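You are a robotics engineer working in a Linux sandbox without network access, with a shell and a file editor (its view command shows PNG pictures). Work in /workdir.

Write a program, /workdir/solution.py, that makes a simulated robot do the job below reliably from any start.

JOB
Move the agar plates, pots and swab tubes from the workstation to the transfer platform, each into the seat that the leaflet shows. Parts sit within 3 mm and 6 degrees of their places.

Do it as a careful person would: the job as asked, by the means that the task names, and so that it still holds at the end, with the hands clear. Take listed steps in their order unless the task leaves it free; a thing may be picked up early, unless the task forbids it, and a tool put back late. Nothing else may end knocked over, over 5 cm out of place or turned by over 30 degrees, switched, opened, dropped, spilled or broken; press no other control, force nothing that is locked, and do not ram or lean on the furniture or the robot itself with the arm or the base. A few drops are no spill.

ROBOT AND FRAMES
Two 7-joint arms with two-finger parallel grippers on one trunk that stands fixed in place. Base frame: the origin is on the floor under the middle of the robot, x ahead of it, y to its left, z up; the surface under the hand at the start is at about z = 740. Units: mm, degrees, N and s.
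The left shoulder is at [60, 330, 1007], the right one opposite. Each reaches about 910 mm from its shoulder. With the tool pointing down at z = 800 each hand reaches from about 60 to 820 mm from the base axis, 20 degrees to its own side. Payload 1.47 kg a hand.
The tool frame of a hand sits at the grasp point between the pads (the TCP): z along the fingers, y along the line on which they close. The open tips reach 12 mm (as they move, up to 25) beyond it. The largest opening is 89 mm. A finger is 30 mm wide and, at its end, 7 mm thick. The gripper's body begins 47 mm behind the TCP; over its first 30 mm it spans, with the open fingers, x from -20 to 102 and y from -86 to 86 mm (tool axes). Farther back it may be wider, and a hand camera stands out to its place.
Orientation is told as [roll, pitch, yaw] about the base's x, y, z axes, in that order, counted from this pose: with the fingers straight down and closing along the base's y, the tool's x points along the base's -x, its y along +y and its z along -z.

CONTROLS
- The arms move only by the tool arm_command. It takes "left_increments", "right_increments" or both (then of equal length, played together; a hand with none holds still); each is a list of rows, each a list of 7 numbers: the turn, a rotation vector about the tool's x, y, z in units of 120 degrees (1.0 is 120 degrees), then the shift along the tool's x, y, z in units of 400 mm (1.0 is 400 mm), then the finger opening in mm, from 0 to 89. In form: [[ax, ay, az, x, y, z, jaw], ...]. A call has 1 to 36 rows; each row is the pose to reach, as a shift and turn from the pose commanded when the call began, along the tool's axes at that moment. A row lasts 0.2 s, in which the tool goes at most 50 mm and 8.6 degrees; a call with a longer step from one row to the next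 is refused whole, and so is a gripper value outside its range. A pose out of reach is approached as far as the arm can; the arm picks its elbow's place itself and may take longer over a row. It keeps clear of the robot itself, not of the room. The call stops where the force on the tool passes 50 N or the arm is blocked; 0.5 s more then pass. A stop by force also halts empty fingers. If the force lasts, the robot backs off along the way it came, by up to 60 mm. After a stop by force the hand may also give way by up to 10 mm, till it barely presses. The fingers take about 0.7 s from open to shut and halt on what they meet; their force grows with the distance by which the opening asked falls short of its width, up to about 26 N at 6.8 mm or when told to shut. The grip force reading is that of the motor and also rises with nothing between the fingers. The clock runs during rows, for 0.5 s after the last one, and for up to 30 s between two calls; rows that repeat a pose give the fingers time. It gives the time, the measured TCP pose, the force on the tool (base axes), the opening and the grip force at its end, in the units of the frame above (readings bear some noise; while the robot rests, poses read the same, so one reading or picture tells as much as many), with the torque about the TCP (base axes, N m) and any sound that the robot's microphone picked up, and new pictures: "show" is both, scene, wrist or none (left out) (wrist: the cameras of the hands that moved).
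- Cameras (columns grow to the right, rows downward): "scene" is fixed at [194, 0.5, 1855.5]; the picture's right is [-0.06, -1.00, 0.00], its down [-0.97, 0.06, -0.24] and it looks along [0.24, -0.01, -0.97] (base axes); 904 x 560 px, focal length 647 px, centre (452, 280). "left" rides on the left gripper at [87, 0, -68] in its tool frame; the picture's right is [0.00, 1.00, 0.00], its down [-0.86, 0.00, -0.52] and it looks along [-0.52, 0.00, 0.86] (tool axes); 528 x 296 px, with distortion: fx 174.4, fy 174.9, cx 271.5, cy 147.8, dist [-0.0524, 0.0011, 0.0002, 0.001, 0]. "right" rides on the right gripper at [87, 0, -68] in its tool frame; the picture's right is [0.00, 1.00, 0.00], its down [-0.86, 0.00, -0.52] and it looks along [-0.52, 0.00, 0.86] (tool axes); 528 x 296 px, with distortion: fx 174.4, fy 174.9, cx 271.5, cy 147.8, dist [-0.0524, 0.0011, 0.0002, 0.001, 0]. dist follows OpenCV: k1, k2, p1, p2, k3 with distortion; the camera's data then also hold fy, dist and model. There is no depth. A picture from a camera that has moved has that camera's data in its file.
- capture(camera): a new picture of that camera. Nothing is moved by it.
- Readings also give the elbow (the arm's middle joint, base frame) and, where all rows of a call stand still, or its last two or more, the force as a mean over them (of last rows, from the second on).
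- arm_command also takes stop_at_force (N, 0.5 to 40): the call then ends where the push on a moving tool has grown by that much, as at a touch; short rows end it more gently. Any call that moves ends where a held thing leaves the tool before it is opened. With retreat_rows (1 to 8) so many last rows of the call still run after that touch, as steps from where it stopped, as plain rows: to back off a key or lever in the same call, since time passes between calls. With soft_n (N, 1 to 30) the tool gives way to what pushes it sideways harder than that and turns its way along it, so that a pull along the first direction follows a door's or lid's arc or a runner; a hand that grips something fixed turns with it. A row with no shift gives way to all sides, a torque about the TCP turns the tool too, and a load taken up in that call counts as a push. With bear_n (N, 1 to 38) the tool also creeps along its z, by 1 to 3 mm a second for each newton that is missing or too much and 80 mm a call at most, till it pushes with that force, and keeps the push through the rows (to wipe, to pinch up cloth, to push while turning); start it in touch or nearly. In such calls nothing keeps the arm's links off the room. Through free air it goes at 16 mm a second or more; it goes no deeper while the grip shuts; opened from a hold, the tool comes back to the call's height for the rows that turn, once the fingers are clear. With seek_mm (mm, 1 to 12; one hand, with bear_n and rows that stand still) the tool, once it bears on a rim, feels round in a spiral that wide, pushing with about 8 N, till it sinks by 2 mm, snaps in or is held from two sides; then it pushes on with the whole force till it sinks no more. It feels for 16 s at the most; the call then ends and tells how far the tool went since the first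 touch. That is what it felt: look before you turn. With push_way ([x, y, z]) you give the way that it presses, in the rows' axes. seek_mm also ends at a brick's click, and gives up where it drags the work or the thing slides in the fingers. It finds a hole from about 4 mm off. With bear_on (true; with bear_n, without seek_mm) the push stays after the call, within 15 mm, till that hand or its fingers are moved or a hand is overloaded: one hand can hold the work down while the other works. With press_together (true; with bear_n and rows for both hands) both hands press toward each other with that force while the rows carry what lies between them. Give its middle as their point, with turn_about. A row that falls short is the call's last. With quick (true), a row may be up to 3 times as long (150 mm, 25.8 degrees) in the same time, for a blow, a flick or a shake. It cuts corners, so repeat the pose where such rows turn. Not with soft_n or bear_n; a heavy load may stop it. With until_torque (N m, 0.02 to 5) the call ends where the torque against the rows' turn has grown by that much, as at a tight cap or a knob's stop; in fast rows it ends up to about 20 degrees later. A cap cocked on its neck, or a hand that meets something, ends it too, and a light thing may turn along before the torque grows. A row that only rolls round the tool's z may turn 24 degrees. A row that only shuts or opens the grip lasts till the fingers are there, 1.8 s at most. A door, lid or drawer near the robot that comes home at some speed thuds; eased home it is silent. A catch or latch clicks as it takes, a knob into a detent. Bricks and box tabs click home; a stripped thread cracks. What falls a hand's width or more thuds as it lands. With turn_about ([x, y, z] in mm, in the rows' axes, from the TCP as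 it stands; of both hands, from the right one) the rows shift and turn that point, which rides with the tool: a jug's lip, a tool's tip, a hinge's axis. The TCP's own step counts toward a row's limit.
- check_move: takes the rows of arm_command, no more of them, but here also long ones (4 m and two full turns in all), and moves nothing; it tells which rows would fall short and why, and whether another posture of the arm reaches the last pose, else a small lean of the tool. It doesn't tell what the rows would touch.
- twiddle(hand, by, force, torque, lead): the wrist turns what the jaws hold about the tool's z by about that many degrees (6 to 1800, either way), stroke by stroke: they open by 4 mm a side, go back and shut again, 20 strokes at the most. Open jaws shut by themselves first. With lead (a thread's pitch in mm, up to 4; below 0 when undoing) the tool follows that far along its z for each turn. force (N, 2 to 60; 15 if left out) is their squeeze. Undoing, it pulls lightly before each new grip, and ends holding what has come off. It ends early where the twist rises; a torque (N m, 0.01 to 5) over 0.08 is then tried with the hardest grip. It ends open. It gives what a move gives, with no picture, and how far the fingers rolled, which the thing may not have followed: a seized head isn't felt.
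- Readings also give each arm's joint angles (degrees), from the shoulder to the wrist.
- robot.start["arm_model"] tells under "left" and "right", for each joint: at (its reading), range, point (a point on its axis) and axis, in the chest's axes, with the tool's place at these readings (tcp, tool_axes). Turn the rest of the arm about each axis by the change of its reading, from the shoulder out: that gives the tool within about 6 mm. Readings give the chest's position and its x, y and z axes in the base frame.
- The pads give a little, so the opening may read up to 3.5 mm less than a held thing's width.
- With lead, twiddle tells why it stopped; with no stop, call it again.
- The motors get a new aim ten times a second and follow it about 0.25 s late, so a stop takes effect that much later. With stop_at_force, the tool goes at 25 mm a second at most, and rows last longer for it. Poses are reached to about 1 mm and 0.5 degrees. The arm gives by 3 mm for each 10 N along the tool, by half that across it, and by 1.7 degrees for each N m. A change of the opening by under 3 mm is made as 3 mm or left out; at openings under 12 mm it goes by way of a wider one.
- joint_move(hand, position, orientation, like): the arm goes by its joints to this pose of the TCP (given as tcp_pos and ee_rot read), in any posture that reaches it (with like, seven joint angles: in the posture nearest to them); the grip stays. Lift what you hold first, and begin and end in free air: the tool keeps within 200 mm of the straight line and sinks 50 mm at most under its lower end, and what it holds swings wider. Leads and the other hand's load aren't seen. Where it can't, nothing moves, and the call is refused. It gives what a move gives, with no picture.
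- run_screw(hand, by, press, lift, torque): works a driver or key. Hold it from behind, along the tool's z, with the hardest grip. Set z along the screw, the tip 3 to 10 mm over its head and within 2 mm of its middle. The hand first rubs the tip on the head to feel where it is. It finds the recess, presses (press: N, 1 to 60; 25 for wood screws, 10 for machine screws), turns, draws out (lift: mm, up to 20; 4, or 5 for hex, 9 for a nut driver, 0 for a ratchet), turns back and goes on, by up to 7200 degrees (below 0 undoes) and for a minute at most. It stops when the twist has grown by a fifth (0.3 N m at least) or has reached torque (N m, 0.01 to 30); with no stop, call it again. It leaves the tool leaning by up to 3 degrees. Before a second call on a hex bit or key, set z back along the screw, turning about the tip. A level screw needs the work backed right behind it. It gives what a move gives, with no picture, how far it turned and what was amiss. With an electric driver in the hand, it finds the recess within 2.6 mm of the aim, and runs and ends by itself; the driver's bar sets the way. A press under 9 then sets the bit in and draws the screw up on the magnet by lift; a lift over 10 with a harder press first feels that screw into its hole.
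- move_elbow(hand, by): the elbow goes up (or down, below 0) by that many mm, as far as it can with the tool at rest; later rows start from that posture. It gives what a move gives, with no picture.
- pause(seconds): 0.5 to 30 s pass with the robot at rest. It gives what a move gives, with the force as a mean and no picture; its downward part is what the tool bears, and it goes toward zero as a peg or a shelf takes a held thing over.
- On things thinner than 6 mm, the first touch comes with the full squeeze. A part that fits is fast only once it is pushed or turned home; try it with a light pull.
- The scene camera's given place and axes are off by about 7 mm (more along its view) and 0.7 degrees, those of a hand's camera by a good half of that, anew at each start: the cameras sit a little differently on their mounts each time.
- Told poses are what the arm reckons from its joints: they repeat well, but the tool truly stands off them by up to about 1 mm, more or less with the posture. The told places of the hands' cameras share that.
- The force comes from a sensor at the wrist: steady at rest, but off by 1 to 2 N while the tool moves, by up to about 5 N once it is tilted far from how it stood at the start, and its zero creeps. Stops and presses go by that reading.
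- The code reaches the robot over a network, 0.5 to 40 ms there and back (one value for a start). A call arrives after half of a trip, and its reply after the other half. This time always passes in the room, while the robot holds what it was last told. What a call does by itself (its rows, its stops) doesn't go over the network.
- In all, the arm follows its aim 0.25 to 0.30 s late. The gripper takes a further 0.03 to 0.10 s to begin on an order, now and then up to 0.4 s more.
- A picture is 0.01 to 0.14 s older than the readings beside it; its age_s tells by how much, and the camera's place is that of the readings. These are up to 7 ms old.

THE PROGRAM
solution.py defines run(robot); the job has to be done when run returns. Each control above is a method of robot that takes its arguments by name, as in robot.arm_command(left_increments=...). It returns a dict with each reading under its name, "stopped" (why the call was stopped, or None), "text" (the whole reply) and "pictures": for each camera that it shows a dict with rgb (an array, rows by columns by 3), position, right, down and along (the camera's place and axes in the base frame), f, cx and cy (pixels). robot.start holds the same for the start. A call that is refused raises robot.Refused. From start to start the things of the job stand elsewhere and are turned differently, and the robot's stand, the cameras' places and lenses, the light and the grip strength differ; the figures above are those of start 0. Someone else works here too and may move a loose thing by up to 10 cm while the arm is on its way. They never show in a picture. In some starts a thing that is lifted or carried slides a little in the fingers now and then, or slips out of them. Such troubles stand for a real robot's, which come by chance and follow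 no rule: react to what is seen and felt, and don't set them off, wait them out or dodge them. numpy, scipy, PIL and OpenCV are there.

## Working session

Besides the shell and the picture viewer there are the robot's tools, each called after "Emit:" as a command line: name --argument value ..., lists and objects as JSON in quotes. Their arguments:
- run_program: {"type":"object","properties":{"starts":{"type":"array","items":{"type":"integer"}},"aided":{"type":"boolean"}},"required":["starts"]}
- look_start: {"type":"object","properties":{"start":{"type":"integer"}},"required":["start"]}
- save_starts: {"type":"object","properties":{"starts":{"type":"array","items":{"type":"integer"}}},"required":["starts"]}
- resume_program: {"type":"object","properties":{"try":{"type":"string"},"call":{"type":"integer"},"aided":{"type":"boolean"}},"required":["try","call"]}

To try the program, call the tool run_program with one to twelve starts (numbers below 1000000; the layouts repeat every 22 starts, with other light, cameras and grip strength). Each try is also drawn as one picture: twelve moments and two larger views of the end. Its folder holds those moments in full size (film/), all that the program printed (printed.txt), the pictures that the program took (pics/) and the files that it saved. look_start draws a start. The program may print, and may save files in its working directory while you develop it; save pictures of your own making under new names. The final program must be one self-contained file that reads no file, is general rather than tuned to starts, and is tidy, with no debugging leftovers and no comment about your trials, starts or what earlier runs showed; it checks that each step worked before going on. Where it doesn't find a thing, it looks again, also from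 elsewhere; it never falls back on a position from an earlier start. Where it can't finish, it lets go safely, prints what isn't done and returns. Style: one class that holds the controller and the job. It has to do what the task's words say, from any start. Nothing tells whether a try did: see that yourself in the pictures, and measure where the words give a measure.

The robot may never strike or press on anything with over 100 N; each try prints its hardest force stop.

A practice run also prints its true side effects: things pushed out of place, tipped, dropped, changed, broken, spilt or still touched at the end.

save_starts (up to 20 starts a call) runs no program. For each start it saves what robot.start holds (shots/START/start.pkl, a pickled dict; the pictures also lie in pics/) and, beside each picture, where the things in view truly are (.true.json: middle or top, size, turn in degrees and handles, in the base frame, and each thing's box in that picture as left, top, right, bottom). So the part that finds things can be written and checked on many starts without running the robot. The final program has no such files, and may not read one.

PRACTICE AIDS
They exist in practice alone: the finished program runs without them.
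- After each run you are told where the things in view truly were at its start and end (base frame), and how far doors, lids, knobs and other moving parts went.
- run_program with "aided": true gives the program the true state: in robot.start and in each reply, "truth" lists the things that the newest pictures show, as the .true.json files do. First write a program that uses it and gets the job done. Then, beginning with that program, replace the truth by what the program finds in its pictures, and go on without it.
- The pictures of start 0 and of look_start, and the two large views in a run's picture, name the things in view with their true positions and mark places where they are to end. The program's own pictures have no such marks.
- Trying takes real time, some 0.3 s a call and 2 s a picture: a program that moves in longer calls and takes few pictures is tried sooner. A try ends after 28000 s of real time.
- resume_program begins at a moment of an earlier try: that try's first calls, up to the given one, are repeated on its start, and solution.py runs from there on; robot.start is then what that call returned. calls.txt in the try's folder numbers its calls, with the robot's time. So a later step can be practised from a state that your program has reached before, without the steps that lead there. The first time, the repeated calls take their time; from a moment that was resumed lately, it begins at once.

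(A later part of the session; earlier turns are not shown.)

View /workdir/v/a.png

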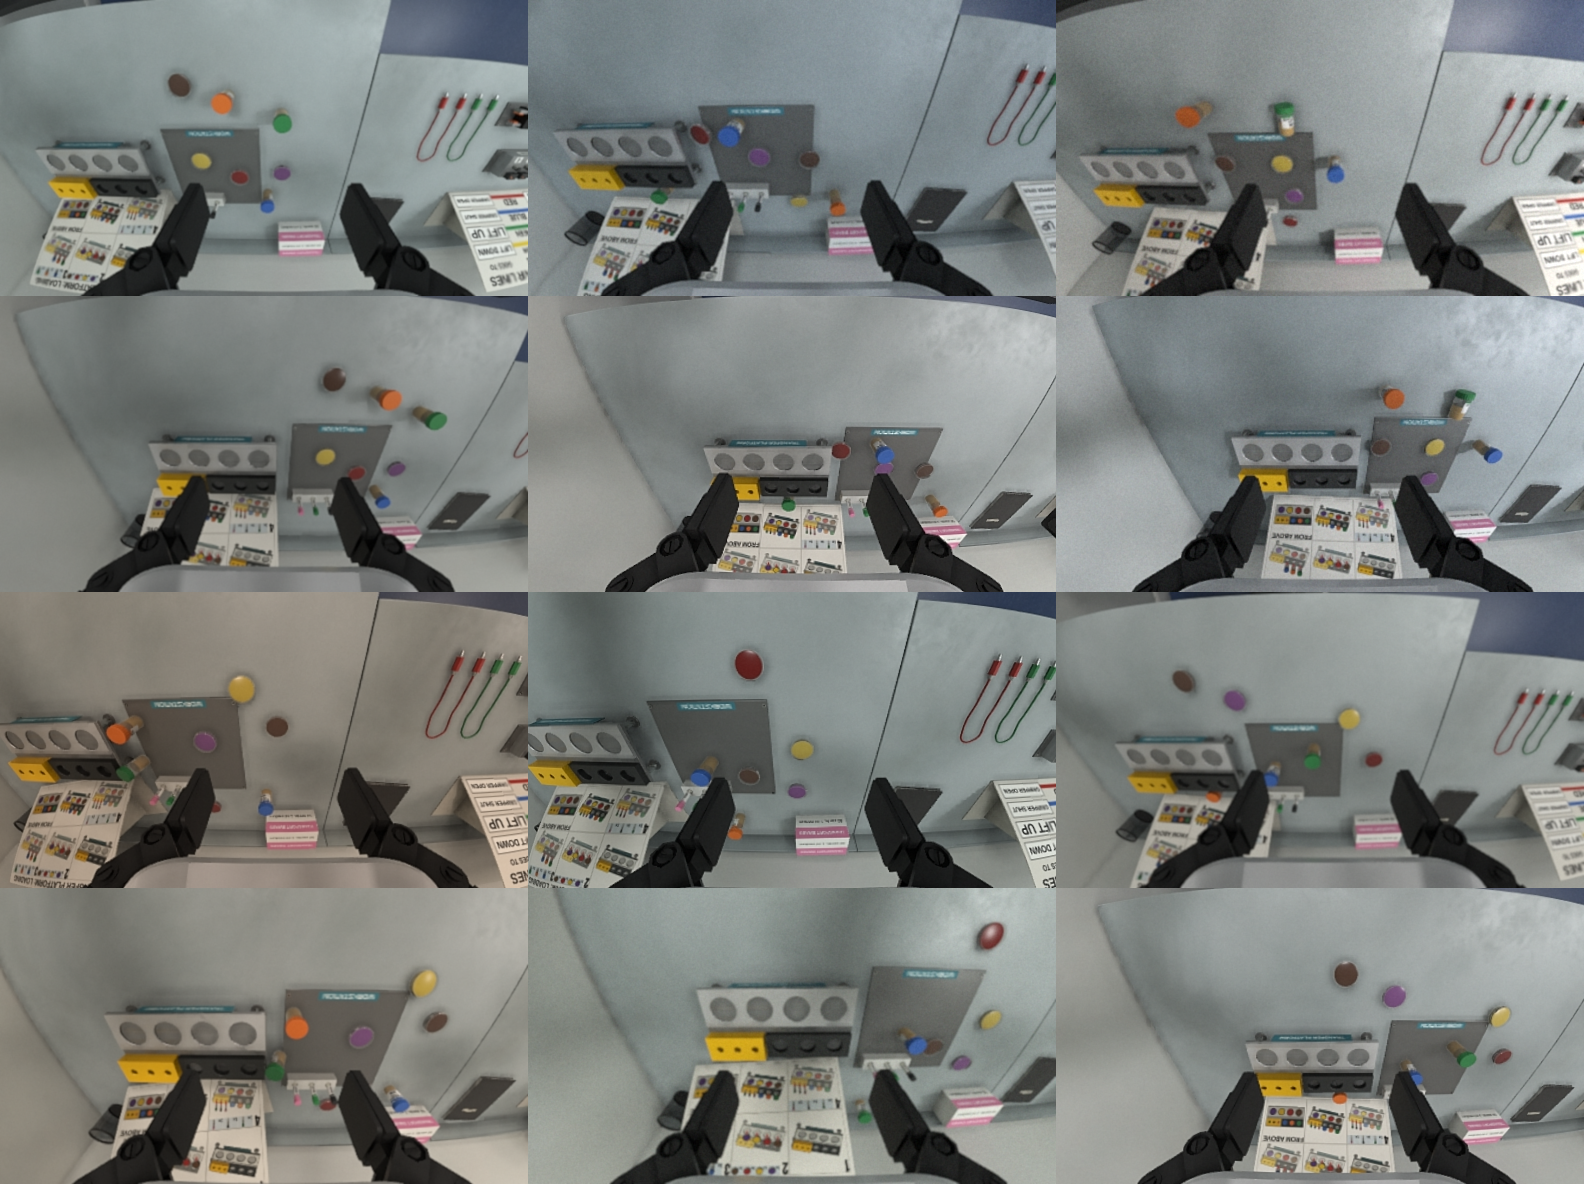

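```bash
cd /workdir; cat > solution.py <<'EOF'
import numpy as np, pickle, os, time, sys
from scipy.spatial.transform import Rotation as Rot
R0=np.diag([-1.,1,-1])
def ori(r,p,y): return Rot.from_euler('xyz',[r,p,y],degrees=True).as_matrix()@R0
def run(robot):
    print(os.getcwd(), sys.version, os.path.exists('/workdir/shots'), [a for a in dir(robot) if not a.startswith('_')])
    st=robot.start
    cur={h:(np.array(st[h+'_tcp_pos']),ori(*st[h+'_ee_rot'])) for h in('left','right')}
    log=[]
    def rows(h,p,R,jaw=89):
        p0,Ra=cur[h]
        d=Ra.T@(np.array(p)-p0); rv=Rot.from_matrix(Ra.T@R).as_rotvec(degrees=True)
        n=int(max(np.ceil(np.linalg.norm(d)/45),np.ceil(np.linalg.norm(rv)/8),1))
        return [list(rv*k/n/120)+list(d*k/n/400)+[jaw] for k in range(1,n+1)]
    def go(h,p,R,pic=True):
        t=time.time()
        r=robot.arm_command(**{h+'_increments':rows(h,p,R)})
        cur[h]=(np.array(p,float),R)
        print(h,p,r[h+'_tcp_pos'],r[h+'_ee_rot'],r[h+'_joint angles'],r['stopped'],r['clock'],round(time.time()-t,2))
        if pic:
            t=time.time()
            c=robot.capture(camera=h); log.append((h,r,c)); print('cap',time.time()-t)
        return r
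    c=robot.check_move(right_increments=rows('right',[950,-200,900],ori(0,0,0))); print(c)
    c=robot.check_move(right_increments=rows('right',[500,-200,1000],ori(0,0,60))); print(c)
    c=robot.check_move(right_increments=rows('right',[500,-200,1000],ori(0,0,-60))); print(c)
    c=robot.check_move(left_increments=rows('left',[500,250,1000],ori(0,0,60))); print(c)
    c=robot.check_move(left_increments=rows('left',[500,250,1000],ori(0,0,-60))); print(c)
    r=go('right',[600,-250,980],ori(0,0,0)); print(r['text']); print(list(r.keys())); print({k:v for k,v in log[-1][2].items() if k!='pictures'})
    go('right',[620,-250,900],ori(0,0,0))
    go('right',[680,-350,900],ori(0,0,0))
    go('right',[650,-150,900],ori(0,0,0))
    go('right',[580,-150,850],ori(0,0,0))
    go('right',[700,-350,1000],ori(0,-35,0))
    go('right',[450,-350,1050],ori(0,0,0),False)
    go('left',[636,176,900],ori(0,0,0))
    go('left',[636,176,800],ori(0,0,0))
    go('left',[700,50,880],ori(0,0,0))
    go('left',[440,297,880],ori(0,0,0))
    c=robot.capture(camera='scene')
    pickle.dump(log,open('log.pkl','wb'))
EOF
```

```text
(no output)
```

Emit:
run_program --starts '[0]' --aided true

```text
start 0: the program ran to its end; ended at 23 s after 27 calls; force stops 0; side effects: none; picture: runs/004_start0/film.png
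truly, at the start (base frame, mm): brown agar plate middle [366.0, 58.0, 748.0], turned 52.0 degrees; red agar plate middle [636.0, 176.0, 754.0], turned -70.0 degrees; yellow agar plate middle [576.0, 70.0, 754.0], turned 123.0 degrees; purple agar plate middle [626.0, 305.0, 748.0], turned -77.0 degrees; green-capped pot middle [440.0, 297.0, 775.0], turned 116.0 degrees; orange-capped pot middle [394.0, 168.0, 775.0], turned 165.0 degrees; blue-capped pot middle [711.0, 260.0, 775.0], turned 170.0 degrees; pink-capped swab tube middle [729.0, 5.0, 788.0], turned -90.0 degrees; black-capped swab tube middle [729.0, 95.0, 788.0], turned -90.0 degrees; green-capped swab tube middle [729.0, 50.0, 788.0], turned -90.0 degrees
truly, at the end (base frame, mm): brown agar plate middle [366.0, 58.0, 748.0], turned 52.0 degrees; red agar plate middle [636.0, 176.0, 754.0], turned -70.0 degrees; yellow agar plate middle [576.0, 70.0, 754.0], turned 123.0 degrees; purple agar plate middle [626.0, 305.0, 748.0], turned -77.0 degrees; green-capped pot middle [440.0, 297.0, 775.0], turned 116.0 degrees; orange-capped pot middle [394.0, 168.0, 775.0], turned 165.0 degrees; blue-capped pot middle [711.0, 260.0, 775.0], turned 170.0 degrees; pink-capped swab tube middle [729.0, 5.0, 788.0], turned -90.0 degrees; black-capped swab tube middle [729.0, 95.0, 788.0], turned -90.0 degrees; green-capped swab tube middle [729.0, 50.0, 788.0], turned -90.0 degrees; leaflet middle [807.0, -273.0, 873.0], turned -87.0 degrees
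, 'foot_top_z': [740.0, 756.0]}, {'name': 'green-capped pot', 'centre': [440.0, 297.0, 775.0], 'size': [42.0, 42.0, 71.0], 'yaw': 116.0, 'tilt': 0, 'foot_top_z': [740.0, 811.0]}, {'name': 'orange-capped pot', 'centre': [394.0, 168.0, 775.0], 'size': [42.0, 42.0, 71.0], 'yaw': 165.0, 'tilt': 0, 'foot_top_z': [740.0, 811.0]}, {'name': 'blue-capped pot', 'centre': [711.0, 260.0, 775.0], 'size': [42.0, 42.0, 71.0], 'yaw': 170.0, 'tilt': 0, 'foot_top_z': [740.0, 811.0]}, {'name': 'pink-capped swab tube', 'centre': [729.0, 5.0, 788.0], 'size': [15.0, 15.0, 85.0], 'yaw': -90.0, 'tilt': 0, 'foot_top_z': [746.0, 831.0]}, {'name': 'black-capped swab tube', 'centre': [729.0, 95.0, 788.0], 'size': [15.0, 15.0, 85.0], 'yaw': -90.0, 'tilt': 0, 'foot_top_z': [746.0, 831.0]}, {'name': 'green-capped swab tube', 'centre': [729.0, 50.0, 788.0], 'size': [15.0, 15.0, 85.0], 'yaw': -90.0, 'tilt': 0, 'foot_top_z': [746.0, 831.0]}, {'name': 'leaflet', 'centre': [807.0, -273.0, 873.0], 'size': [420.0, 193.0, 265.0], 'yaw': -87.0, 'tilt': 0, 'foot_top_z': [740.0, 1005.0]}]}
right [620, -250, 900] [620.3, -250.4, 899.8] [-0.1, 0.1, 0.0] [18.6, 22.2, -12.1, 99.6, 5.3, 58.8, -175.4] None 3.1 0.7
cap 0.4953043460845947
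right [680, -350, 900] [680.4, -348.2, 900.0] [-0.1, 0.0, 0.0] [-15.2, 33.9, 18.2, 82.8, -11.1, 65.0, -175.3] None 5.1 1.58
cap 0.7178943157196045
right [650, -150, 900] [650.0, -151.1, 899.7] [0.0, -0.1, 0.0] [0.1, 33.6, 22.3, 84.2, -13.5, 64.8, -155.2] None 7.5 1.45
cap 0.48229527473449707
right [580, -150, 850] [581.0, -149.8, 849.9] [-0.1, 0.0, 0.0] [-2.2, 24.8, 23.8, 106.6, -12.7, 51.1, -152.4] None 9.2 1.14
cap 0.5062837600708008
right [700, -350, 1000] [700.7, -348.1, 1001.7] [0.2, -35.2, 0.2] [-25.8, 12.3, 24.9, 112.2, -8.5, 21.6, -176.3] None 11.1 1.51
cap 0.8421733379364014
right [450, -350, 1050] [449.5, -349.5, 1050.4] [0.1, 0.0, 0.0] [-120.2, 30.1, 130.3, 119.8, -22.7, 81.4, -162.2] None 13.8 2.13
left [636, 176, 900] [635.8, 175.2, 900.9] [0.0, 0.0, 0.1] [30.3, 28.8, -19.0, 90.7, 10.2, 62.2, -171.2] None 16.8 1.54
cap 0.7129631042480469
left [636, 176, 800] [636.2, 175.8, 800.5] [0.0, 0.1, 0.1] [29.7, 36.8, -17.7, 95.7, 13.8, 49.7, -173.5] None 18.1 0.92
cap 0.436478853225708
left [700, 50, 880] [700.4, 50.3, 879.8] [0.0, 0.0, 0.1] [29.5, 56.3, -13.5, 47.3, 11.4, 77.4, -160.5] None 20.2 1.19
cap 0.5054683685302734
left [440, 297, 880] [441.2, 296.1, 880.2] [0.0, 0.0, 0.1] [28.7, -10.3, -23.4, 142.6, -5.6, 47.0, -170.5] None 23.2 1.68
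cap 0.7472820281982422
```

```bash
cd /workdir; ls -R runs/004_start0 | head -60; cut -c1-1500 runs/004_start0/printed.txt | head -50; head -20 runs/004_start0/calls.txt | cut -c1-200; python3 -c "
from PIL import Image
import glob
fs=sorted(glob.glob('runs/004_start0/pics/*t.png'))
print(fs)
fs=[f for f in fs if '000_' not in f]
W=Image.new('RGB',(528*3,296*4))
for i,f in enumerate(fs): W.paste(Image.open(f),((i%3)*528,(i//3)*296))
W.save('v/a.png')
"
```

```text
runs/004_start0:
calls.txt
film
film.png
log.pkl
pics
printed.txt
solution.py

runs/004_start0/film:
00_0s.png
01_5s.png
02_5s.png
03_11s.png
04_11s.png
05_17s.png
06_17s.png
07_23s.png
08_23s.png
09_23s.png
10_23s.png
11_23s.png

runs/004_start0/pics:
000_left.json
000_left.png
000_right.json
000_right.png
000_scene.json
000_scene.png
007_right.json
007_right.png
009_right.json
009_right.png
012_right.json
012_right.png
014_right.json
014_right.png
016_right.json
016_right.png
019_right.json
019_right.png
023_left.json
023_left.png
025_left.json
025_left.png
027_left.json
027_left.png
030_left.json
030_left.png
031_scene.json
031_scene.png
/workdir/runs/004_start0 3.13.15 (main, Aug  5 2026, 12:25:43) [GCC 15.3.0] True ['Refused', 'start']
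{'stopped': None, 'text': 'right hand would fall short: row 9, 10, 11, 12, 13, 14 (row 9: the arm is stretched; short by 22.0 mm and 0.0 degrees; no clear posture reaches the last pose from here)', 'right hand would fall short': 'row 9, 10, 11, 12, 13, 14 (row 9: the arm is stretched; short by 22.0 mm and 0.0 degrees; no clear posture reaches the last pose from here)', 'truth': [{'name': 'brown agar plate', 'centre': [366.0, 58.0, 748.0], 'size': [57.0, 57.0, 16.0], 'yaw': 52.0, 'tilt': 0, 'foot_top_z': [740.0, 756.0]}, {'name': 'red agar plate', 'centre': [636.0, 176.0, 754.0], 'size': [57.0, 57.0, 16.0], 'yaw': -70.0, 'tilt': 0, 'foot_top_z': [746.0, 762.0]}, {'name': 'yellow agar plate', 'centre': [576.0, 70.0, 754.0], 'size': [57.0, 57.0, 16.0], 'yaw': 123.0, 'tilt': 0, 'foot_top_z': [746.0, 762.0]}, {'name': 'purple agar plate', 'centre': [626.0, 305.0, 748.0], 'size': [57.0, 57.0, 16.0], 'yaw': -77.0, 'tilt': 0, 'foot_top_z': [740.0, 756.0]}, {'name': 'green-capped pot', 'centre': [440.0, 297.0, 775.0], 'size': [42.0, 42.0, 71.0], 'yaw': 116.0, 'tilt': 0, 'foot_top_z': [740.0, 811.0]}, {'name': 'orange-capped pot', 'centre': [394.0, 168.0, 775.0], 'size': [42.0, 42.0, 71.0], 'yaw': 165.0, 'tilt': 0, 'foot_top_z': [740.0, 811.0]}, {'name': 'blue-capped pot', 'centre': [711.0, 260.0, 775.0], 'size': [42.0, 42.0, 71.0], 'yaw': 170.0, 'tilt': 0, 'foot_top_z': [740.0, 811.0]}, {'name': 'pink-capped swab tube', 'centre': [729.0, 5.0, 788.0], 'size': [15.0, 15.0, 85.0], 'yaw':
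{'stopped': None, 'text': 'every row is in reach', 'every row is in reach': '', 'truth': [{'name': 'brown agar plate', 'centre': [366.0, 58.0, 748.0], 'size': [57.0, 57.0, 16.0], 'yaw': 52.0, 'tilt': 0, 'foot_top_z': [740.0, 756.0]}, {'name': 'red agar plate', 'centre': [636.0, 176.0, 754.0], 'size': [57.0, 57.0, 16.0], 'yaw': -70.0, 'tilt': 0, 'foot_top_z': [746.0, 762.0]}, {'name': 'yellow agar plate', 'centre': [576.0, 70.0, 754.0], 'size': [57.0, 57.0, 16.0], 'yaw': 123.0, 'tilt': 0, 'foot_top_z': [746.0, 762.0]}, {'name': 'purple agar plate', 'centre': [626.0, 305.0, 748.0], 'size': [57.0, 57.0, 16.0], 'yaw': -77.0, 'tilt': 0, 'foot_top_z': [740.0, 756.0]}, {'name': 'green-capped pot', 'centre': [440.0, 297.0, 775.0], 'size': [42.0, 42.0, 71.0], 'yaw': 116.0, 'tilt': 0, 'foot_top_z': [740.0, 811.0]}, {'name': 'orange-capped pot', 'centre': [394.0, 168.0, 775.0], 'size': [42.0, 42.0, 71.0], 'yaw': 165.0, 'tilt': 0, 'foot_top_z': [740.0, 811.0]}, {'name': 'blue-capped pot', 'centre': [711.0, 260.0, 775.0], 'size': [42.0, 42.0, 71.0], 'yaw': 170.0, 'tilt': 0, 'foot_top_z': [740.0, 811.0]}, {'name': 'pink-capped swab tube', 'centre': [729.0, 5.0, 788.0], 'size': [15.0, 15.0, 85.0], 'yaw': -90.0, 'tilt': 0, 'foot_top_z': [746.0, 831.0]}, {'name': 'black-capped swab tube', 'centre': [729.0, 95.0, 788.0], 'size': [15.0, 15.0, 85.0], 'yaw': -90.0, 'tilt': 0, 'foot_top_z': [746.0, 831.0]}, {'name': 'green-capped swab tube', 'centre': [729.0, 50.0, 788.0], 'size': [15.0, 15.0, 85.
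{'stopped': None, 'text': 'every row is in reach', 'every row is in reach': '', 'truth': [{'name': 'brown agar plate', 'centre': [366.0, 58.0, 748.0], 'size': [57.0, 57.0, 16.0], 'yaw': 52.0, 'tilt': 0, 'foot_top_z': [740.0, 756.0]}, {'name': 'red agar plate', 'centre': [636.0, 176.0, 754.0], 'size': [57.0, 57.0, 16.0], 'yaw': -70.0, 'tilt': 0, 'foot_top_z': [746.0, 762.0]}, {'name': 'yellow agar plate', 'centre': [576.0, 70.0, 754.0], 'size': [57.0, 57.0, 16.0], 'yaw': 123.0, 'tilt': 0, 'foot_top_z': [746.0, 762.0]}, {'name': 'purple agar plate', 'centre': [626.0, 305.0, 748.0], 'size': [57.0, 57.0, 16.0], 'yaw': -77.0, 'tilt': 0, 'foot_top_z': [740.0, 756.0]}, {'name': 'green-capped pot', 'centre': [440.0, 297.0, 775.0], 'size': [42.0, 42.0, 71.0], 'yaw': 116.0, 'tilt': 0, 'foot_top_z': [740.0, 811.0]}, {'name': 'orange-capped pot', 'centre': [394.0, 168.0, 775.0], 'size': [42.0, 42.0, 71.0], 'yaw': 165.0, 'tilt': 0, 'foot_top_z': [740.0, 811.0]}, {'name': 'blue-capped pot', 'centre': [711.0, 260.0, 775.0], 'size': [42.0, 42.0, 71.0], 'yaw': 170.0, 'tilt': 0, 'foot_top_z': [740.0, 811.0]}, {'name': 'pink-capped swab tube', 'centre': [729.0, 5.0, 788.0], 'size': [15.0, 15.0, 85.0], 'yaw': -90.0, 'tilt': 0, 'foot_top_z': [746.0, 831.0]}, {'name': 'black-capped swab tube', 'centre': [729.0, 95.0, 788.0], 'size': [15.0, 15.0, 85.0], 'yaw': -90.0, 'tilt': 0, 'foot_top_z': [746.0, 831.0]}, {'name': 'green-capped swab tube', 'centre': [729.0, 50.0, 788.0], 'size': [15.0, 15.0, 85.
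{'stopped': None, 'text': 'every row is in reach', 'every row is in reach': '', 'truth': [{'name': 'brown agar plate', 'centre': [366.0, 58.0, 748.0], 'size': [57.0, 57.0, 16.0], 'yaw': 52.0, 'tilt': 0, 'foot_top_z': [740.0, 756.0]}, {'name': 'red agar plate', 'centre': [636.0, 176.0, 754.0], 'size': [57.0, 57.0, 16.0], 'yaw': -70.0, 'tilt': 0, 'foot_top_z': [746.0, 762.0]}, {'name': 'yellow agar plate', 'centre': [576.0, 70.0, 754.0], 'size': [57.0, 57.0, 16.0], 'yaw': 123.0, 'tilt': 0, 'foot_top_z': [746.0, 762.0]}, {'name': 'purple agar plate', 'centre': [626.0, 305.0, 748.0], 'size': [57.0, 57.0, 16.0], 'yaw': -77.0, 'tilt': 0, 'foot_top_z': [740.0, 756.0]}, {'name': 'green-capped pot', 'centre': [440.0, 297.0, 775.0], 'size': [42.0, 42.0, 71.0], 'yaw': 116.0, 'tilt': 0, 'foot_top_z': [740.0, 811.0]}, {'name': 'orange-capped pot', 'centre': [394.0, 168.0, 775.0], 'size': [42.0, 42.0, 71.0], 'yaw': 165.0, 'tilt': 0, 'foot_top_z': [740.0, 811.0]}, {'name': 'blue-capped pot', 'centre': [711.0, 260.0, 775.0], 'size': [42.0, 42.0, 71.0], 'yaw': 170.0, 'tilt': 0, 'foot_top_z': [740.0, 811.0]}, {'name': 'pink-capped swab tube', 'centre': [729.0, 5.0, 788.0], 'size': [15.0, 15.0, 85.0], 'yaw': -90.0, 'tilt': 0, 'foot_top_z': [746.0, 831.0]}, {'name': 'black-capped swab tube', 'centre': [729.0, 95.0, 788.0], 'size': [15.0, 15.0, 85.0], 'yaw': -90.0, 'tilt': 0, 'foot_top_z': [746.0, 831.0]}, {'name': 'green-capped swab tube', 'centre': [729.0, 50.0, 788.0], 'size': [15.0, 15.0, 85.
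{'stopped': None, 'text': 'every row is in reach', 'every row is in reach': '', 'truth': [{'name': 'brown agar plate', 'centre': [366.0, 58.0, 748.0], 'size': [57.0, 57.0, 16.0], 'yaw': 52.0, 'tilt': 0, 'foot_top_z': [740.0, 756.0]}, {'name': 'red agar plate', 'centre': [636.0, 176.0, 754.0], 'size': [57.0, 57.0, 16.0], 'yaw': -70.0, 'tilt': 0, 'foot_top_z': [746.0, 762.0]}, {'name': 'yellow agar plate', 'centre': [576.0, 70.0, 754.0], 'size': [57.0, 57.0, 16.0], 'yaw': 123.0, 'tilt': 0, 'foot_top_z': [746.0, 762.0]}, {'name': 'purple agar plate', 'centre': [626.0, 305.0, 748.0], 'size': [57.0, 57.0, 16.0], 'yaw': -77.0, 'tilt': 0, 'foot_top_z': [740.0, 756.0]}, {'name': 'green-capped pot', 'centre': [440.0, 297.0, 775.0], 'size': [42.0, 42.0, 71.0], 'yaw': 116.0, 'tilt': 0, 'foot_top_z': [740.0, 811.0]}, {'name': 'orange-capped pot', 'centre': [394.0, 168.0, 775.0], 'size': [42.0, 42.0, 71.0], 'yaw': 165.0, 'tilt': 0, 'foot_top_z': [740.0, 811.0]}, {'name': 'blue-capped pot', 'centre': [711.0, 260.0, 775.0], 'size': [42.0, 42.0, 71.0], 'yaw': 170.0, 'tilt': 0, 'foot_top_z': [740.0, 811.0]}, {'name': 'pink-capped swab tube', 'centre': [729.0, 5.0, 788.0], 'size': [15.0, 15.0, 85.0], 'yaw': -90.0, 'tilt': 0, 'foot_top_z': [746.0, 831.0]}, {'name': 'black-capped swab tube', 'centre': [729.0, 95.0, 788.0], 'size': [15.0, 15.0, 85.0], 'yaw': -90.0, 'tilt': 0, 'foot_top_z': [746.0, 831.0]}, {'name': 'green-capped swab tube', 'centre': [729.0, 50.0, 788.0], 'size': [15.0, 15.0, 85.
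right [600, -250, 980] [600.3, -250.0, 980.4] [0.1, 0.1, 0.0] [27.9, 15.3, -22.3, 96.7, 6.3, 69.3, -175.9] None 2.0 1.48
cap 0.5740234851837158
clock: 2.0
left_tcp_pos: [372.5, 274.8, 1097.0]
left_ee_rot: [0.0, -0.1, 0.1]
left_wrist_force: [-0.2, 0.2, 0.0]
left_torque: [-0.03, -0.03, 0.0]
left_width: 88.8
left_grasp_force: 0.0
left_joint angles: [33.4, -32.6, -16.5, 123.9, -8.8, 87.6, -160.2]
left_elbow: [-27.8, 406.0, 1281.2]
right_tcp_pos: [600.3, -250.0, 980.4]
right_ee_rot: [0.1, 0.1, 0.0]
right_wrist_force: [-0.1, 0.4, 0.0]
right_torque: [-0.05, -0.02, 0.0]
right_width: 88.8
right_grasp_force: 0.1
right_joint angles: [27.9, 15.3, -22.3, 96.7, 6.3, 69.3, -175.9]
right_elbow: [179.1, -289.1, 1276.9]
right joints allow a turn about the tool's z of: [360.0, 0.0]
chest position: [-0.1, -0.0, 1007.2]
chest axes: [[1.0, 0.0, 0.0], [0.0, 1.0, -0.0001], [0.0, 0.0001, 1.0]]
['stopped', 'text', 'clock', 'left_tcp_pos', 'left_ee_rot', 'left_wrist_force', 'left_torque', 'left_width', 'left_grasp_force', 'left_joint angles', 'left_elbow', 'right_tcp_pos', 'right_ee_rot', 'right_wrist_force', 'right_torque', 'right_width', 'right_grasp_force', 'right_joint angles', 'right_elbow', "right joints allow a turn about the tool's z of", 'chest position', 'chest axes', 'truth', 'pictures']
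{'stopped': None, 'text': 'taken', 'taken': '', 'truth': [{'name': 'brown agar plate', 'centre': [366.0, 58.0, 748.0], 'size': [57.0, 57.0, 16.0], 'yaw': 52.0, 'tilt': 0, 'foot_top_z': [740.0, 756.0]}, {'name': 'red agar plate', 'centre': [636.0, 176.0, 754.0], 'size': [57.0, 57.0, 16.0], 'yaw': -70.0, 'tilt': 0, 'foot_top_z': [746.0, 762.0]}, {'name': 'yellow agar plate', 'centre': [576.0, 70.0, 754.0], 'size': [57.0, 57.0, 16.0], 'yaw': 123.0, 'tilt': 0, 'foot_top_z': [746.0, 762.0]}, {'name': 'purple agar plate', 'centre': [626.0, 305.0, 748.0], 'size': [57.0, 57.0, 16.0], 'yaw': -77.0, 'tilt': 0, 'foot_top_z': [740.0, 756.0]}, {'name': 'green-capped pot', 'centre': [440.0, 297.0, 775.0], 'size': [42.0, 42.0, 71.0], 'yaw': 116.0, 'tilt': 0, 'foot_top_z': [740.0, 811.0]}, {'name': 'orange-capped pot', 'centre': [394.0, 168.0, 775.0], 'size': [42.0, 42.0, 71.0], 'yaw': 165.0, 'tilt': 0, 'foot_top_z': [740.0, 811.0]}, {'name': 'blue-capped pot', 'centre': [711.0, 260.0, 775.0], 'size': [42.0, 42.0, 71.0], 'yaw': 170.0, 'tilt': 0, 'foot_top_z': [740.0, 811.0]}, {'name': 'pink-capped swab tube', 'centre': [729.0, 5.0, 788.0], 'size': [15.0, 15.0, 85.0], 'yaw': -90.0, 'tilt': 0, 'foot_top_z': [746.0, 831.0]}, {'name': 'black-capped swab tube', 'centre': [729.0, 95.0, 788.0], 'size': [15.0, 15.0, 85.0], 'yaw': -90.0, 'tilt': 0, 'foot_top_z': [746.0, 831.0]}, {'name': 'green-capped swab tube', 'centre': [729.0, 50.0, 788.0], 'size': [15.0, 15.0, 85.0], 'yaw': -90.0, 'tilt': 0, 'fo
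right [620, -250, 900] [620.3, -250.4, 899.8] [-0.1, 0.1, 0.0] [18.6, 22.2, -12.1, 99.6, 5.3, 58.8, -175.4] None 3.1 0.7
cap 0.4953043460845947
right [680, -350, 900] [680.4, -348.2, 900.0] [-0.1, 0.0, 0.0] [-15.2, 33.9, 18.2, 82.8, -11.1, 65.0, -175.3] None 5.1 1.58
cap 0.7178943157196045
right [650, -150, 900] [650.0, -151.1, 899.7] [0.0, -0.1, 0.0] [0.1, 33.6, 22.3, 84.2, -13.5, 64.8, -155.2] None 7.5 1.45
cap 0.48229527473449707
right [580, -150, 850] [581.0, -149.8, 849.9] [-0.1, 0.0, 0.0] [-2.2, 24.8, 23.8, 106.6, -12.7, 51.1, -152.4] None 9.2 1.14
cap 0.5062837600708008
right [700, -350, 1000] [700.7, -348.1, 1001.7] [0.2, -35.2, 0.2] [-25.8, 12.3, 24.9, 112.2, -8.5, 21.6, -176.3] None 11.1 1.51
cap 0.8421733379364014
right [450, -350, 1050] [449.5, -349.5, 1050.4] [0.1, 0.0, 0.0] [-120.2, 30.1, 130.3, 119.8, -22.7, 81.4, -162.2] None 13.8 2.13
left [636, 176, 900] [635.8, 175.2, 900.9] [0.0, 0.0, 0.1] [30.3, 28.8, -19.0, 90.7, 10.2, 62.2, -171.2] None 16.8 1.54
cap 0.7129631042480469
left [636, 176, 800] [636.2, 175.8, 800.5] [0.0, 0.1, 0.1] [29.7, 36.8, -17.7, 95.7, 13.8, 49.7, -173.5] None 18.1 0.92
cap 0.436478853225708
left [700, 50, 880] [700.4, 50.3, 879.8] [0.0, 0.0, 0.1] [29.5, 56.3, -13.5, 47.3, 11.4, 77.4, -160.5] None 20.2 1.19
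cap 0.5054683685302734
left [440, 297, 880] [441.2, 296.1, 880.2] [0.0, 0.0, 0.1] [28.7, -10.3, -23.4, 142.6, -5.6, 47.0, -170.5] None 23.2 1.68
cap 0.7472820281982422
1 0.1 s check_move
2 0.1 s check_move
3 0.1 s check_move
4 0.1 s check_move
5 0.1 s check_move
6 2.0 s arm_command
7 2.0 s capture
8 3.1 s arm_command
9 3.1 s capture
10 5.1 s arm_command
11 5.1 s capture
12 7.5 s arm_command
13 7.5 s capture
14 9.2 s arm_command
15 9.2 s capture
16 11.1 s arm_command
17 11.2 s capture
18 13.8 s arm_command
19 16.8 s arm_command
20 16.8 s capture
['runs/004_start0/pics/000_left.png', 'runs/004_start0/pics/000_right.png', 'runs/004_start0/pics/007_right.png', 'runs/004_start0/pics/009_right.png', 'runs/004_start0/pics/012_right.png', 'runs/004_start0/pics/014_right.png', 'runs/004_start0/pics/016_right.png', 'runs/004_start0/pics/019_right.png', 'runs/004_start0/pics/023_left.png', 'runs/004_start0/pics/025_left.png', 'runs/004_start0/pics/027_left.png', 'runs/004_start0/pics/030_left.png']
```

View /workdir/v/a.png

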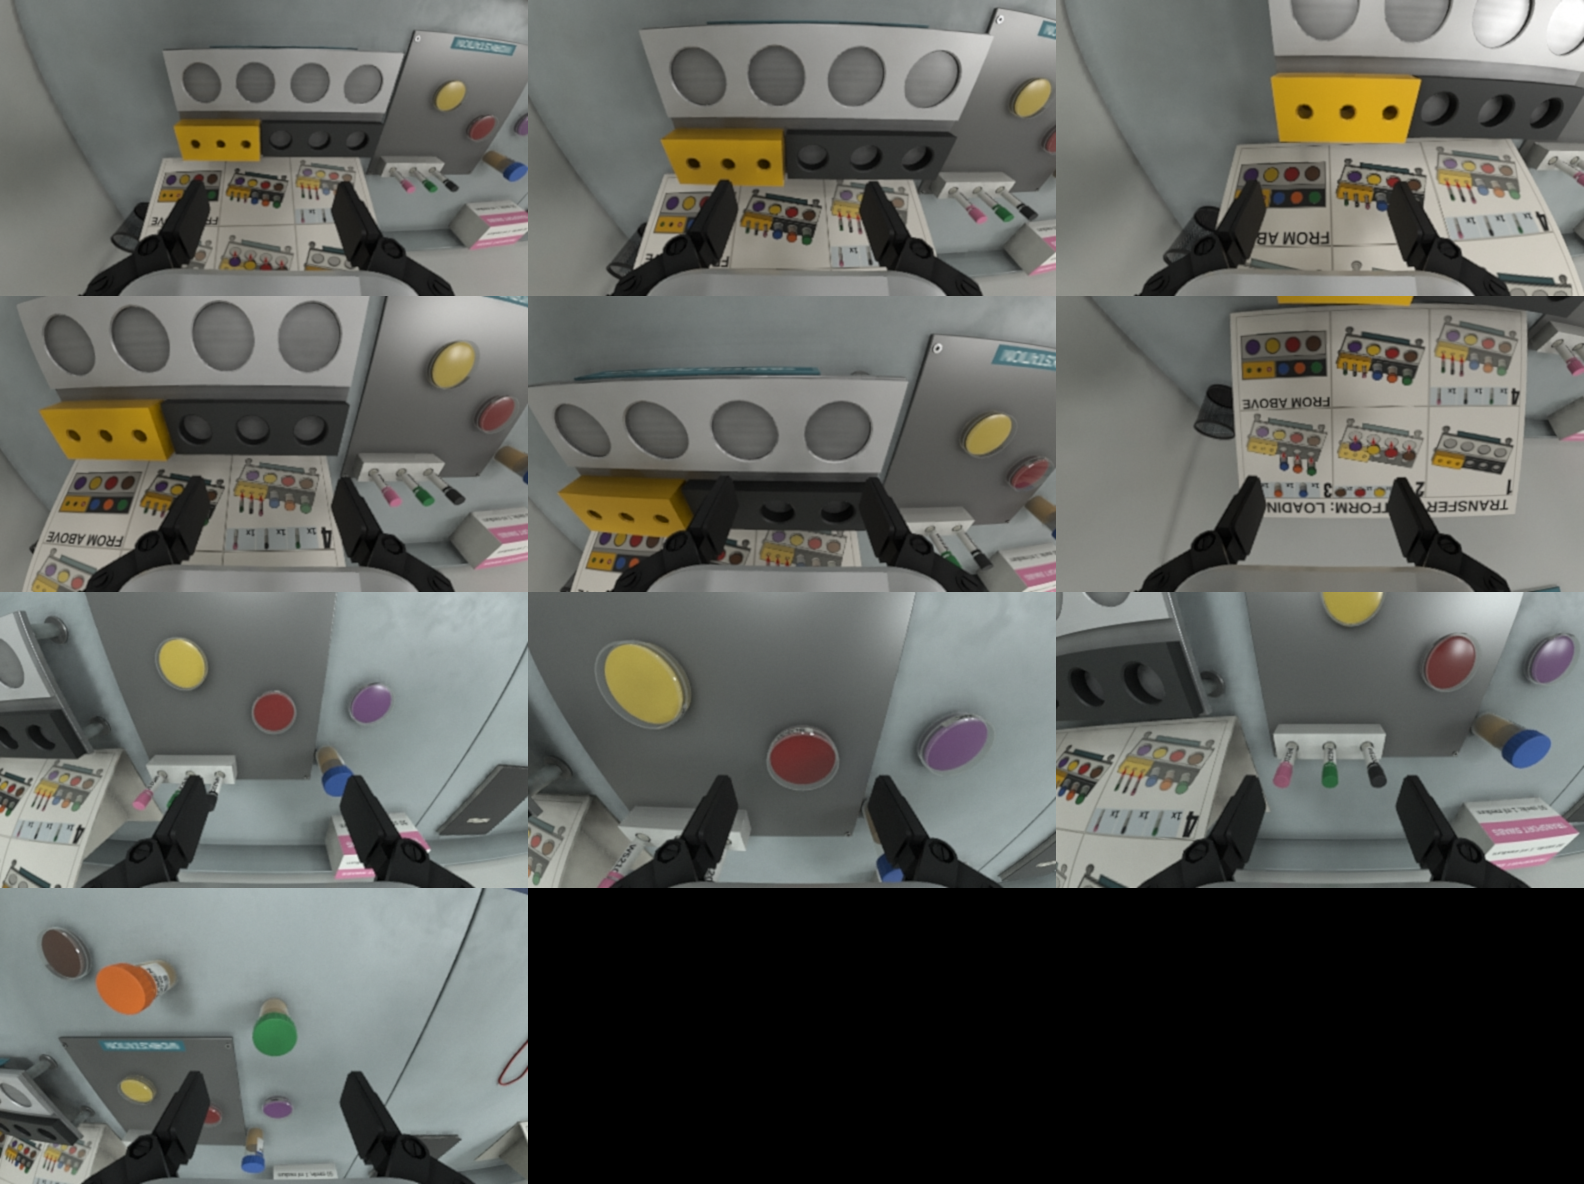

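```bash
cd /workdir; mkdir -p dev; cat > dev/base.py <<'EOF'
import numpy as np, pickle, time, cv2
from scipy.spatial.transform import Rotation as Rot
R0=np.diag([-1.,1,-1])
def ori(r,p,y): return Rot.from_euler('xyz',[r,p,y],degrees=True).as_matrix()@R0
SH={'left':np.array([60,330,1007.]),'right':np.array([60,-330,1007.])}
class Base:
    def __init__(s,robot):
        s.r=robot; s.st=robot.start; s.log=[]; s.jaw={'left':89,'right':89}
    def pose(s,h): return np.array(s.st[h+'_tcp_pos']),ori(*s.st[h+'_ee_rot'])
    def az(s,h,p): return np.degrees(np.arctan2(p[1]-SH[h][1],p[0]-SH[h][0]))
    def cmd(s,h,poses,jaw=None,hold=0,**k):
        if jaw is not None: s.jaw[h]=jaw
        poses=list(poses)+[poses[-1]]*hold
        p0,Ra=s.pose(h)
        while poses:
            part,poses=poses[:36],poses[36:]
            rows=[list(Rot.from_matrix(Ra.T@R).as_rotvec(degrees=True)/120)+list(Ra.T@(p-p0)/400)+[s.jaw[h]] for p,R in part]
            s.st=s.r.arm_command(**{h+'_increments':rows},**k)
            p0,Ra=part[-1]
            if s.st['stopped']: break
        return s.st
    def line(s,h,p,R=None,step=40,**k):
        p0,Ra=s.pose(h); p=np.array(p,float); R=Ra if R is None else R
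        rv=Rot.from_matrix(Ra.T@R).as_rotvec()
        n=int(max(np.ceil(np.linalg.norm(p-p0)/step),np.ceil(np.degrees(np.linalg.norm(rv))/8),1))
        return s.cmd(h,[(p0+(p-p0)*i/n,Ra@Rot.from_rotvec(rv*i/n).as_matrix()) for i in range(1,n+1)],**k)
    def path(s,h,p,yaw,tilt=0):
        p0,Ra=s.pose(h); p=np.array(p,float)
        r,pt,y=s.st[h+'_ee_rot']
        a0,a1=s.az(h,p0),s.az(h,p)
        A=np.array([a0,np.hypot(*(p0-SH[h])[:2]),p0[2],(y-a0)%360,-pt,r]); B=np.array([a1,np.hypot(*(p-SH[h])[:2]),p[2],(yaw-a1)%360,tilt,0])
        n=int(max(np.ceil((np.linalg.norm(p-p0)*1.1)/42),np.ceil(np.hypot(B[0]+B[3]-A[0]-A[3],B[4]-A[4])/8),1))
        out=[]
        for i in range(1,n+1):
            a,rad,z,psi,t,ro=A+(B-A)*i/n
            out.append((np.array([SH[h][0]+rad*np.cos(np.radians(a)),SH[h][1]+rad*np.sin(np.radians(a)),z]),ori(ro,-t,a+psi)))
        return out
    def go(s,h,p,yaw,tilt=0,**k):
        s.cmd(h,s.path(h,p,yaw,tilt),**k); s.show(h,'go',p,ori(0,-tilt,yaw))
    def show(s,h,tag='',p=None,R=None):
        q,Q=s.pose(h); e=''
        if p is not None: e=f' err {np.round(q-p,1)}'
        if R is not None: e+=f' {np.degrees(Rot.from_matrix(R.T@Q).magnitude()):.2f}'
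        print(tag,h[0],q,e,'q',np.round(s.st[h+'_joint angles']).astype(int),'F',s.st[h+'_wrist_force'],'w',s.st[h+'_width'],s.st[h+'_grasp_force'],s.st['stopped'] or '',s.st['clock'])
    def cap(s,h,tag=''):
        c=s.r.capture(camera=h)
        s.log.append(dict(h=h,tag=tag,st={k:v for k,v in s.st.items() if k not in('pictures','scene','left','right')},pic=c['pictures'][h],truth=c.get('truth')))
        return c
    def save(s): pickle.dump(s.log,open('log.pkl','wb'))
EOF
cat > solution.py <<'EOF'
import sys; sys.path.insert(0,'/workdir/dev')
from base import *
def run(robot):
    b=Base(robot); h='right'
    for p,yaw,t in [([580,-250,930],-30,0),([600,-350,880],-30,0),([620,-170,880],-10,0),([640,-260,900],-90,0),([640,-160,860],-90,0),([640,-400,880],-90,0),([560,-250,930],-180,0),([580,-350,860],-180,0),([580,-150,860],-170,0),([600,-250,900],-180,-30),([600,-250,900],-180,25),([640,-260,900],-270,0),([640,-400,880],-270,0),([640,-120,880],-270,0),([620,-250,900],-310,0),([600,-80,850],-270,25),([600,-430,850],-90,25),([500,-250,800],-30,30)]:
        if p[2]==800: b.go(h,[450,-250,900],-30,0)
        b.go(h,p,yaw,t); b.cmd(h,[b.pose(h)],hold=2); b.show(h,'  held',p); b.cap(h); 
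        if len(b.log)%3==0: b.cap('scene')
    b.go(h,[400,-250,850],-90,0)
    for jaw in (89,70,57,42,28,15,0):
        b.line(h,[400,-250,772],ori(0,0,-90),jaw=jaw,hold=4); b.cap(h,'jaw')
        b.line(h,[400,-250,745],step=2,stop_at_force=3); b.show(h,'touch %d'%jaw)
    b.go(h,[500,-250,950],180,0,jaw=89)
    for t in (30,40,50,55,60,65):
      for z in (800,):
        p0,Ra=b.pose(h)
        ps=[(np.array([60+r,-330,z]),ori(0,t,180)) for r in range(810,900,3)]
        ps=[(np.array([700,-330,900]),ori(0,t,180))]+ps
        rows=[list(Rot.from_matrix(Ra.T@R).as_rotvec(degrees=True)/120)+list(Ra.T@(p-p0)/400)+[89] for p,R in ps]
        c=robot.check_move(right_increments=rows)['text']; print(t,z,c[:40],c[c.find('('):])
    b.save()
EOF
```

```text
(no output)
```

Emit:
run_program --starts '[0]'

```text
start 0: the program ran to its end; ended at 97 s after 92 calls; force stops 0; side effects: none; picture: runs/005_start0/film.png
truly, at the start (base frame, mm): brown agar plate middle [366.0, 58.0, 748.0], turned 52.0 degrees; red agar plate middle [636.0, 176.0, 754.0], turned -70.0 degrees; yellow agar plate middle [576.0, 70.0, 754.0], turned 123.0 degrees; purple agar plate middle [626.0, 305.0, 748.0], turned -77.0 degrees; green-capped pot middle [440.0, 297.0, 775.0], turned 116.0 degrees; orange-capped pot middle [394.0, 168.0, 775.0], turned 165.0 degrees; blue-capped pot middle [711.0, 260.0, 775.0], turned 170.0 degrees; pink-capped swab tube middle [729.0, 5.0, 788.0], turned -90.0 degrees; black-capped swab tube middle [729.0, 95.0, 788.0], turned -90.0 degrees; green-capped swab tube middle [729.0, 50.0, 788.0], turned -90.0 degrees
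truly, at the end (base frame, mm): brown agar plate middle [366.0, 58.0, 748.0], turned 52.0 degrees; red agar plate middle [636.0, 176.0, 754.0], turned -70.0 degrees; yellow agar plate middle [576.0, 70.0, 754.0], turned 123.0 degrees; purple agar plate middle [626.0, 305.0, 748.0], turned -77.0 degrees; green-capped pot middle [440.0, 297.0, 775.0], turned 116.0 degrees; orange-capped pot middle [394.0, 168.0, 775.0], turned 165.0 degrees; blue-capped pot middle [711.0, 260.0, 775.0], turned 170.0 degrees; pink-capped swab tube middle [729.0, 5.0, 788.0], turned -90.0 degrees; black-capped swab tube middle [729.0, 95.0, 788.0], turned -90.0 degrees; green-capped swab tube middle [729.0, 50.0, 788.0], turned -90.0 degrees; leaflet middle [807.0, -273.0, 873.0], turned -87.0 degrees
as asked; the commanded pose now lies on the row's line, as far along as the tool got 77.3
touch 57 r [ 399.2 -250.3  762. ]  q [ 46   4 -31 154   6  22 -81] F [0.0, 0.1, 0.5] w 57.2 0.0 stopped in row 7 (right hand): the force on the tool changed by as much as was asked; the commanded pose now lies on the row's line, as far along as the tool got 80.9
touch 42 r [ 400.7 -249.7  764.2]  q [ 46   4 -31 154   5  23 -80] F [0.3, 0.5, 0.6] w 42.0 0.0 stopped in row 6 (right hand): the force on the tool changed by as much as was asked; the commanded pose now lies on the row's line, as far along as the tool got 84.1
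touch 28 r [ 400.3 -249.7  765.3]  q [ 46   4 -31 154   5  23 -80] F [0.2, 0.4, 0.3] w 28.0 0.1 stopped in row 5 (right hand): the force on the tool changed by as much as was asked; the commanded pose now lies on the row's line, as far along as the tool got 87.2
touch 15 r [ 399.7 -249.9  765.7]  q [ 45   4 -31 154   4  23 -80] F [-0.2, 0.1, 0.4] w 14.8 0.1 stopped in row 5 (right hand): the force on the tool changed by as much as was asked; the commanded pose now lies on the row's line, as far along as the tool got 90.4
touch 0 r [ 400.  -250.   764.7]  q [ 45   4 -31 154   5  23 -80] F [0.1, 0.0, 0.4] w 0.0 20.4 stopped in row 6 (right hand): the force on the tool changed by as much as was asked; the commanded pose now lies on the row's line, as far along as the tool got 93.6
go r [ 499.9 -250.3  949.2]  err [-0.1 -0.3 -0.8] 0.14 q [ 39  -4 -28 124  -2  60  12] F [0.1, 0.2, 0.0] w 88.8 0.2  96.6
30 800 right hand would fall short: row 13, 14, (row 13: the arm is stretched; short by 6.0 mm and 0.0 degrees; no clear posture reaches the last pose from here)
40 800 right hand would fall short: row 21, 22, (row 21: the arm is stretched; short by 5.0 mm and 0.0 degrees; no clear posture reaches the last pose from here)
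50 800 right hand would fall short: row 26, 27, (row 26: the arm is stretched; short by 4.0 mm and 0.0 degrees; no clear posture reaches the last pose from here)
55 800 right hand would fall short: row 27, 28, (row 27: the arm is stretched; short by 3.0 mm and 0.0 degrees; no clear posture reaches the last pose from here)
60 800 right hand would fall short: row 28, 29, (row 28: the arm is stretched; short by 5.0 mm and 0.0 degrees; no clear posture reaches the last pose from here)
65 800 right hand would fall short: row 27, 28, (row 27: the arm is stretched; short by 3.0 mm and 0.0 degrees; no clear posture reaches the last pose from here)
```

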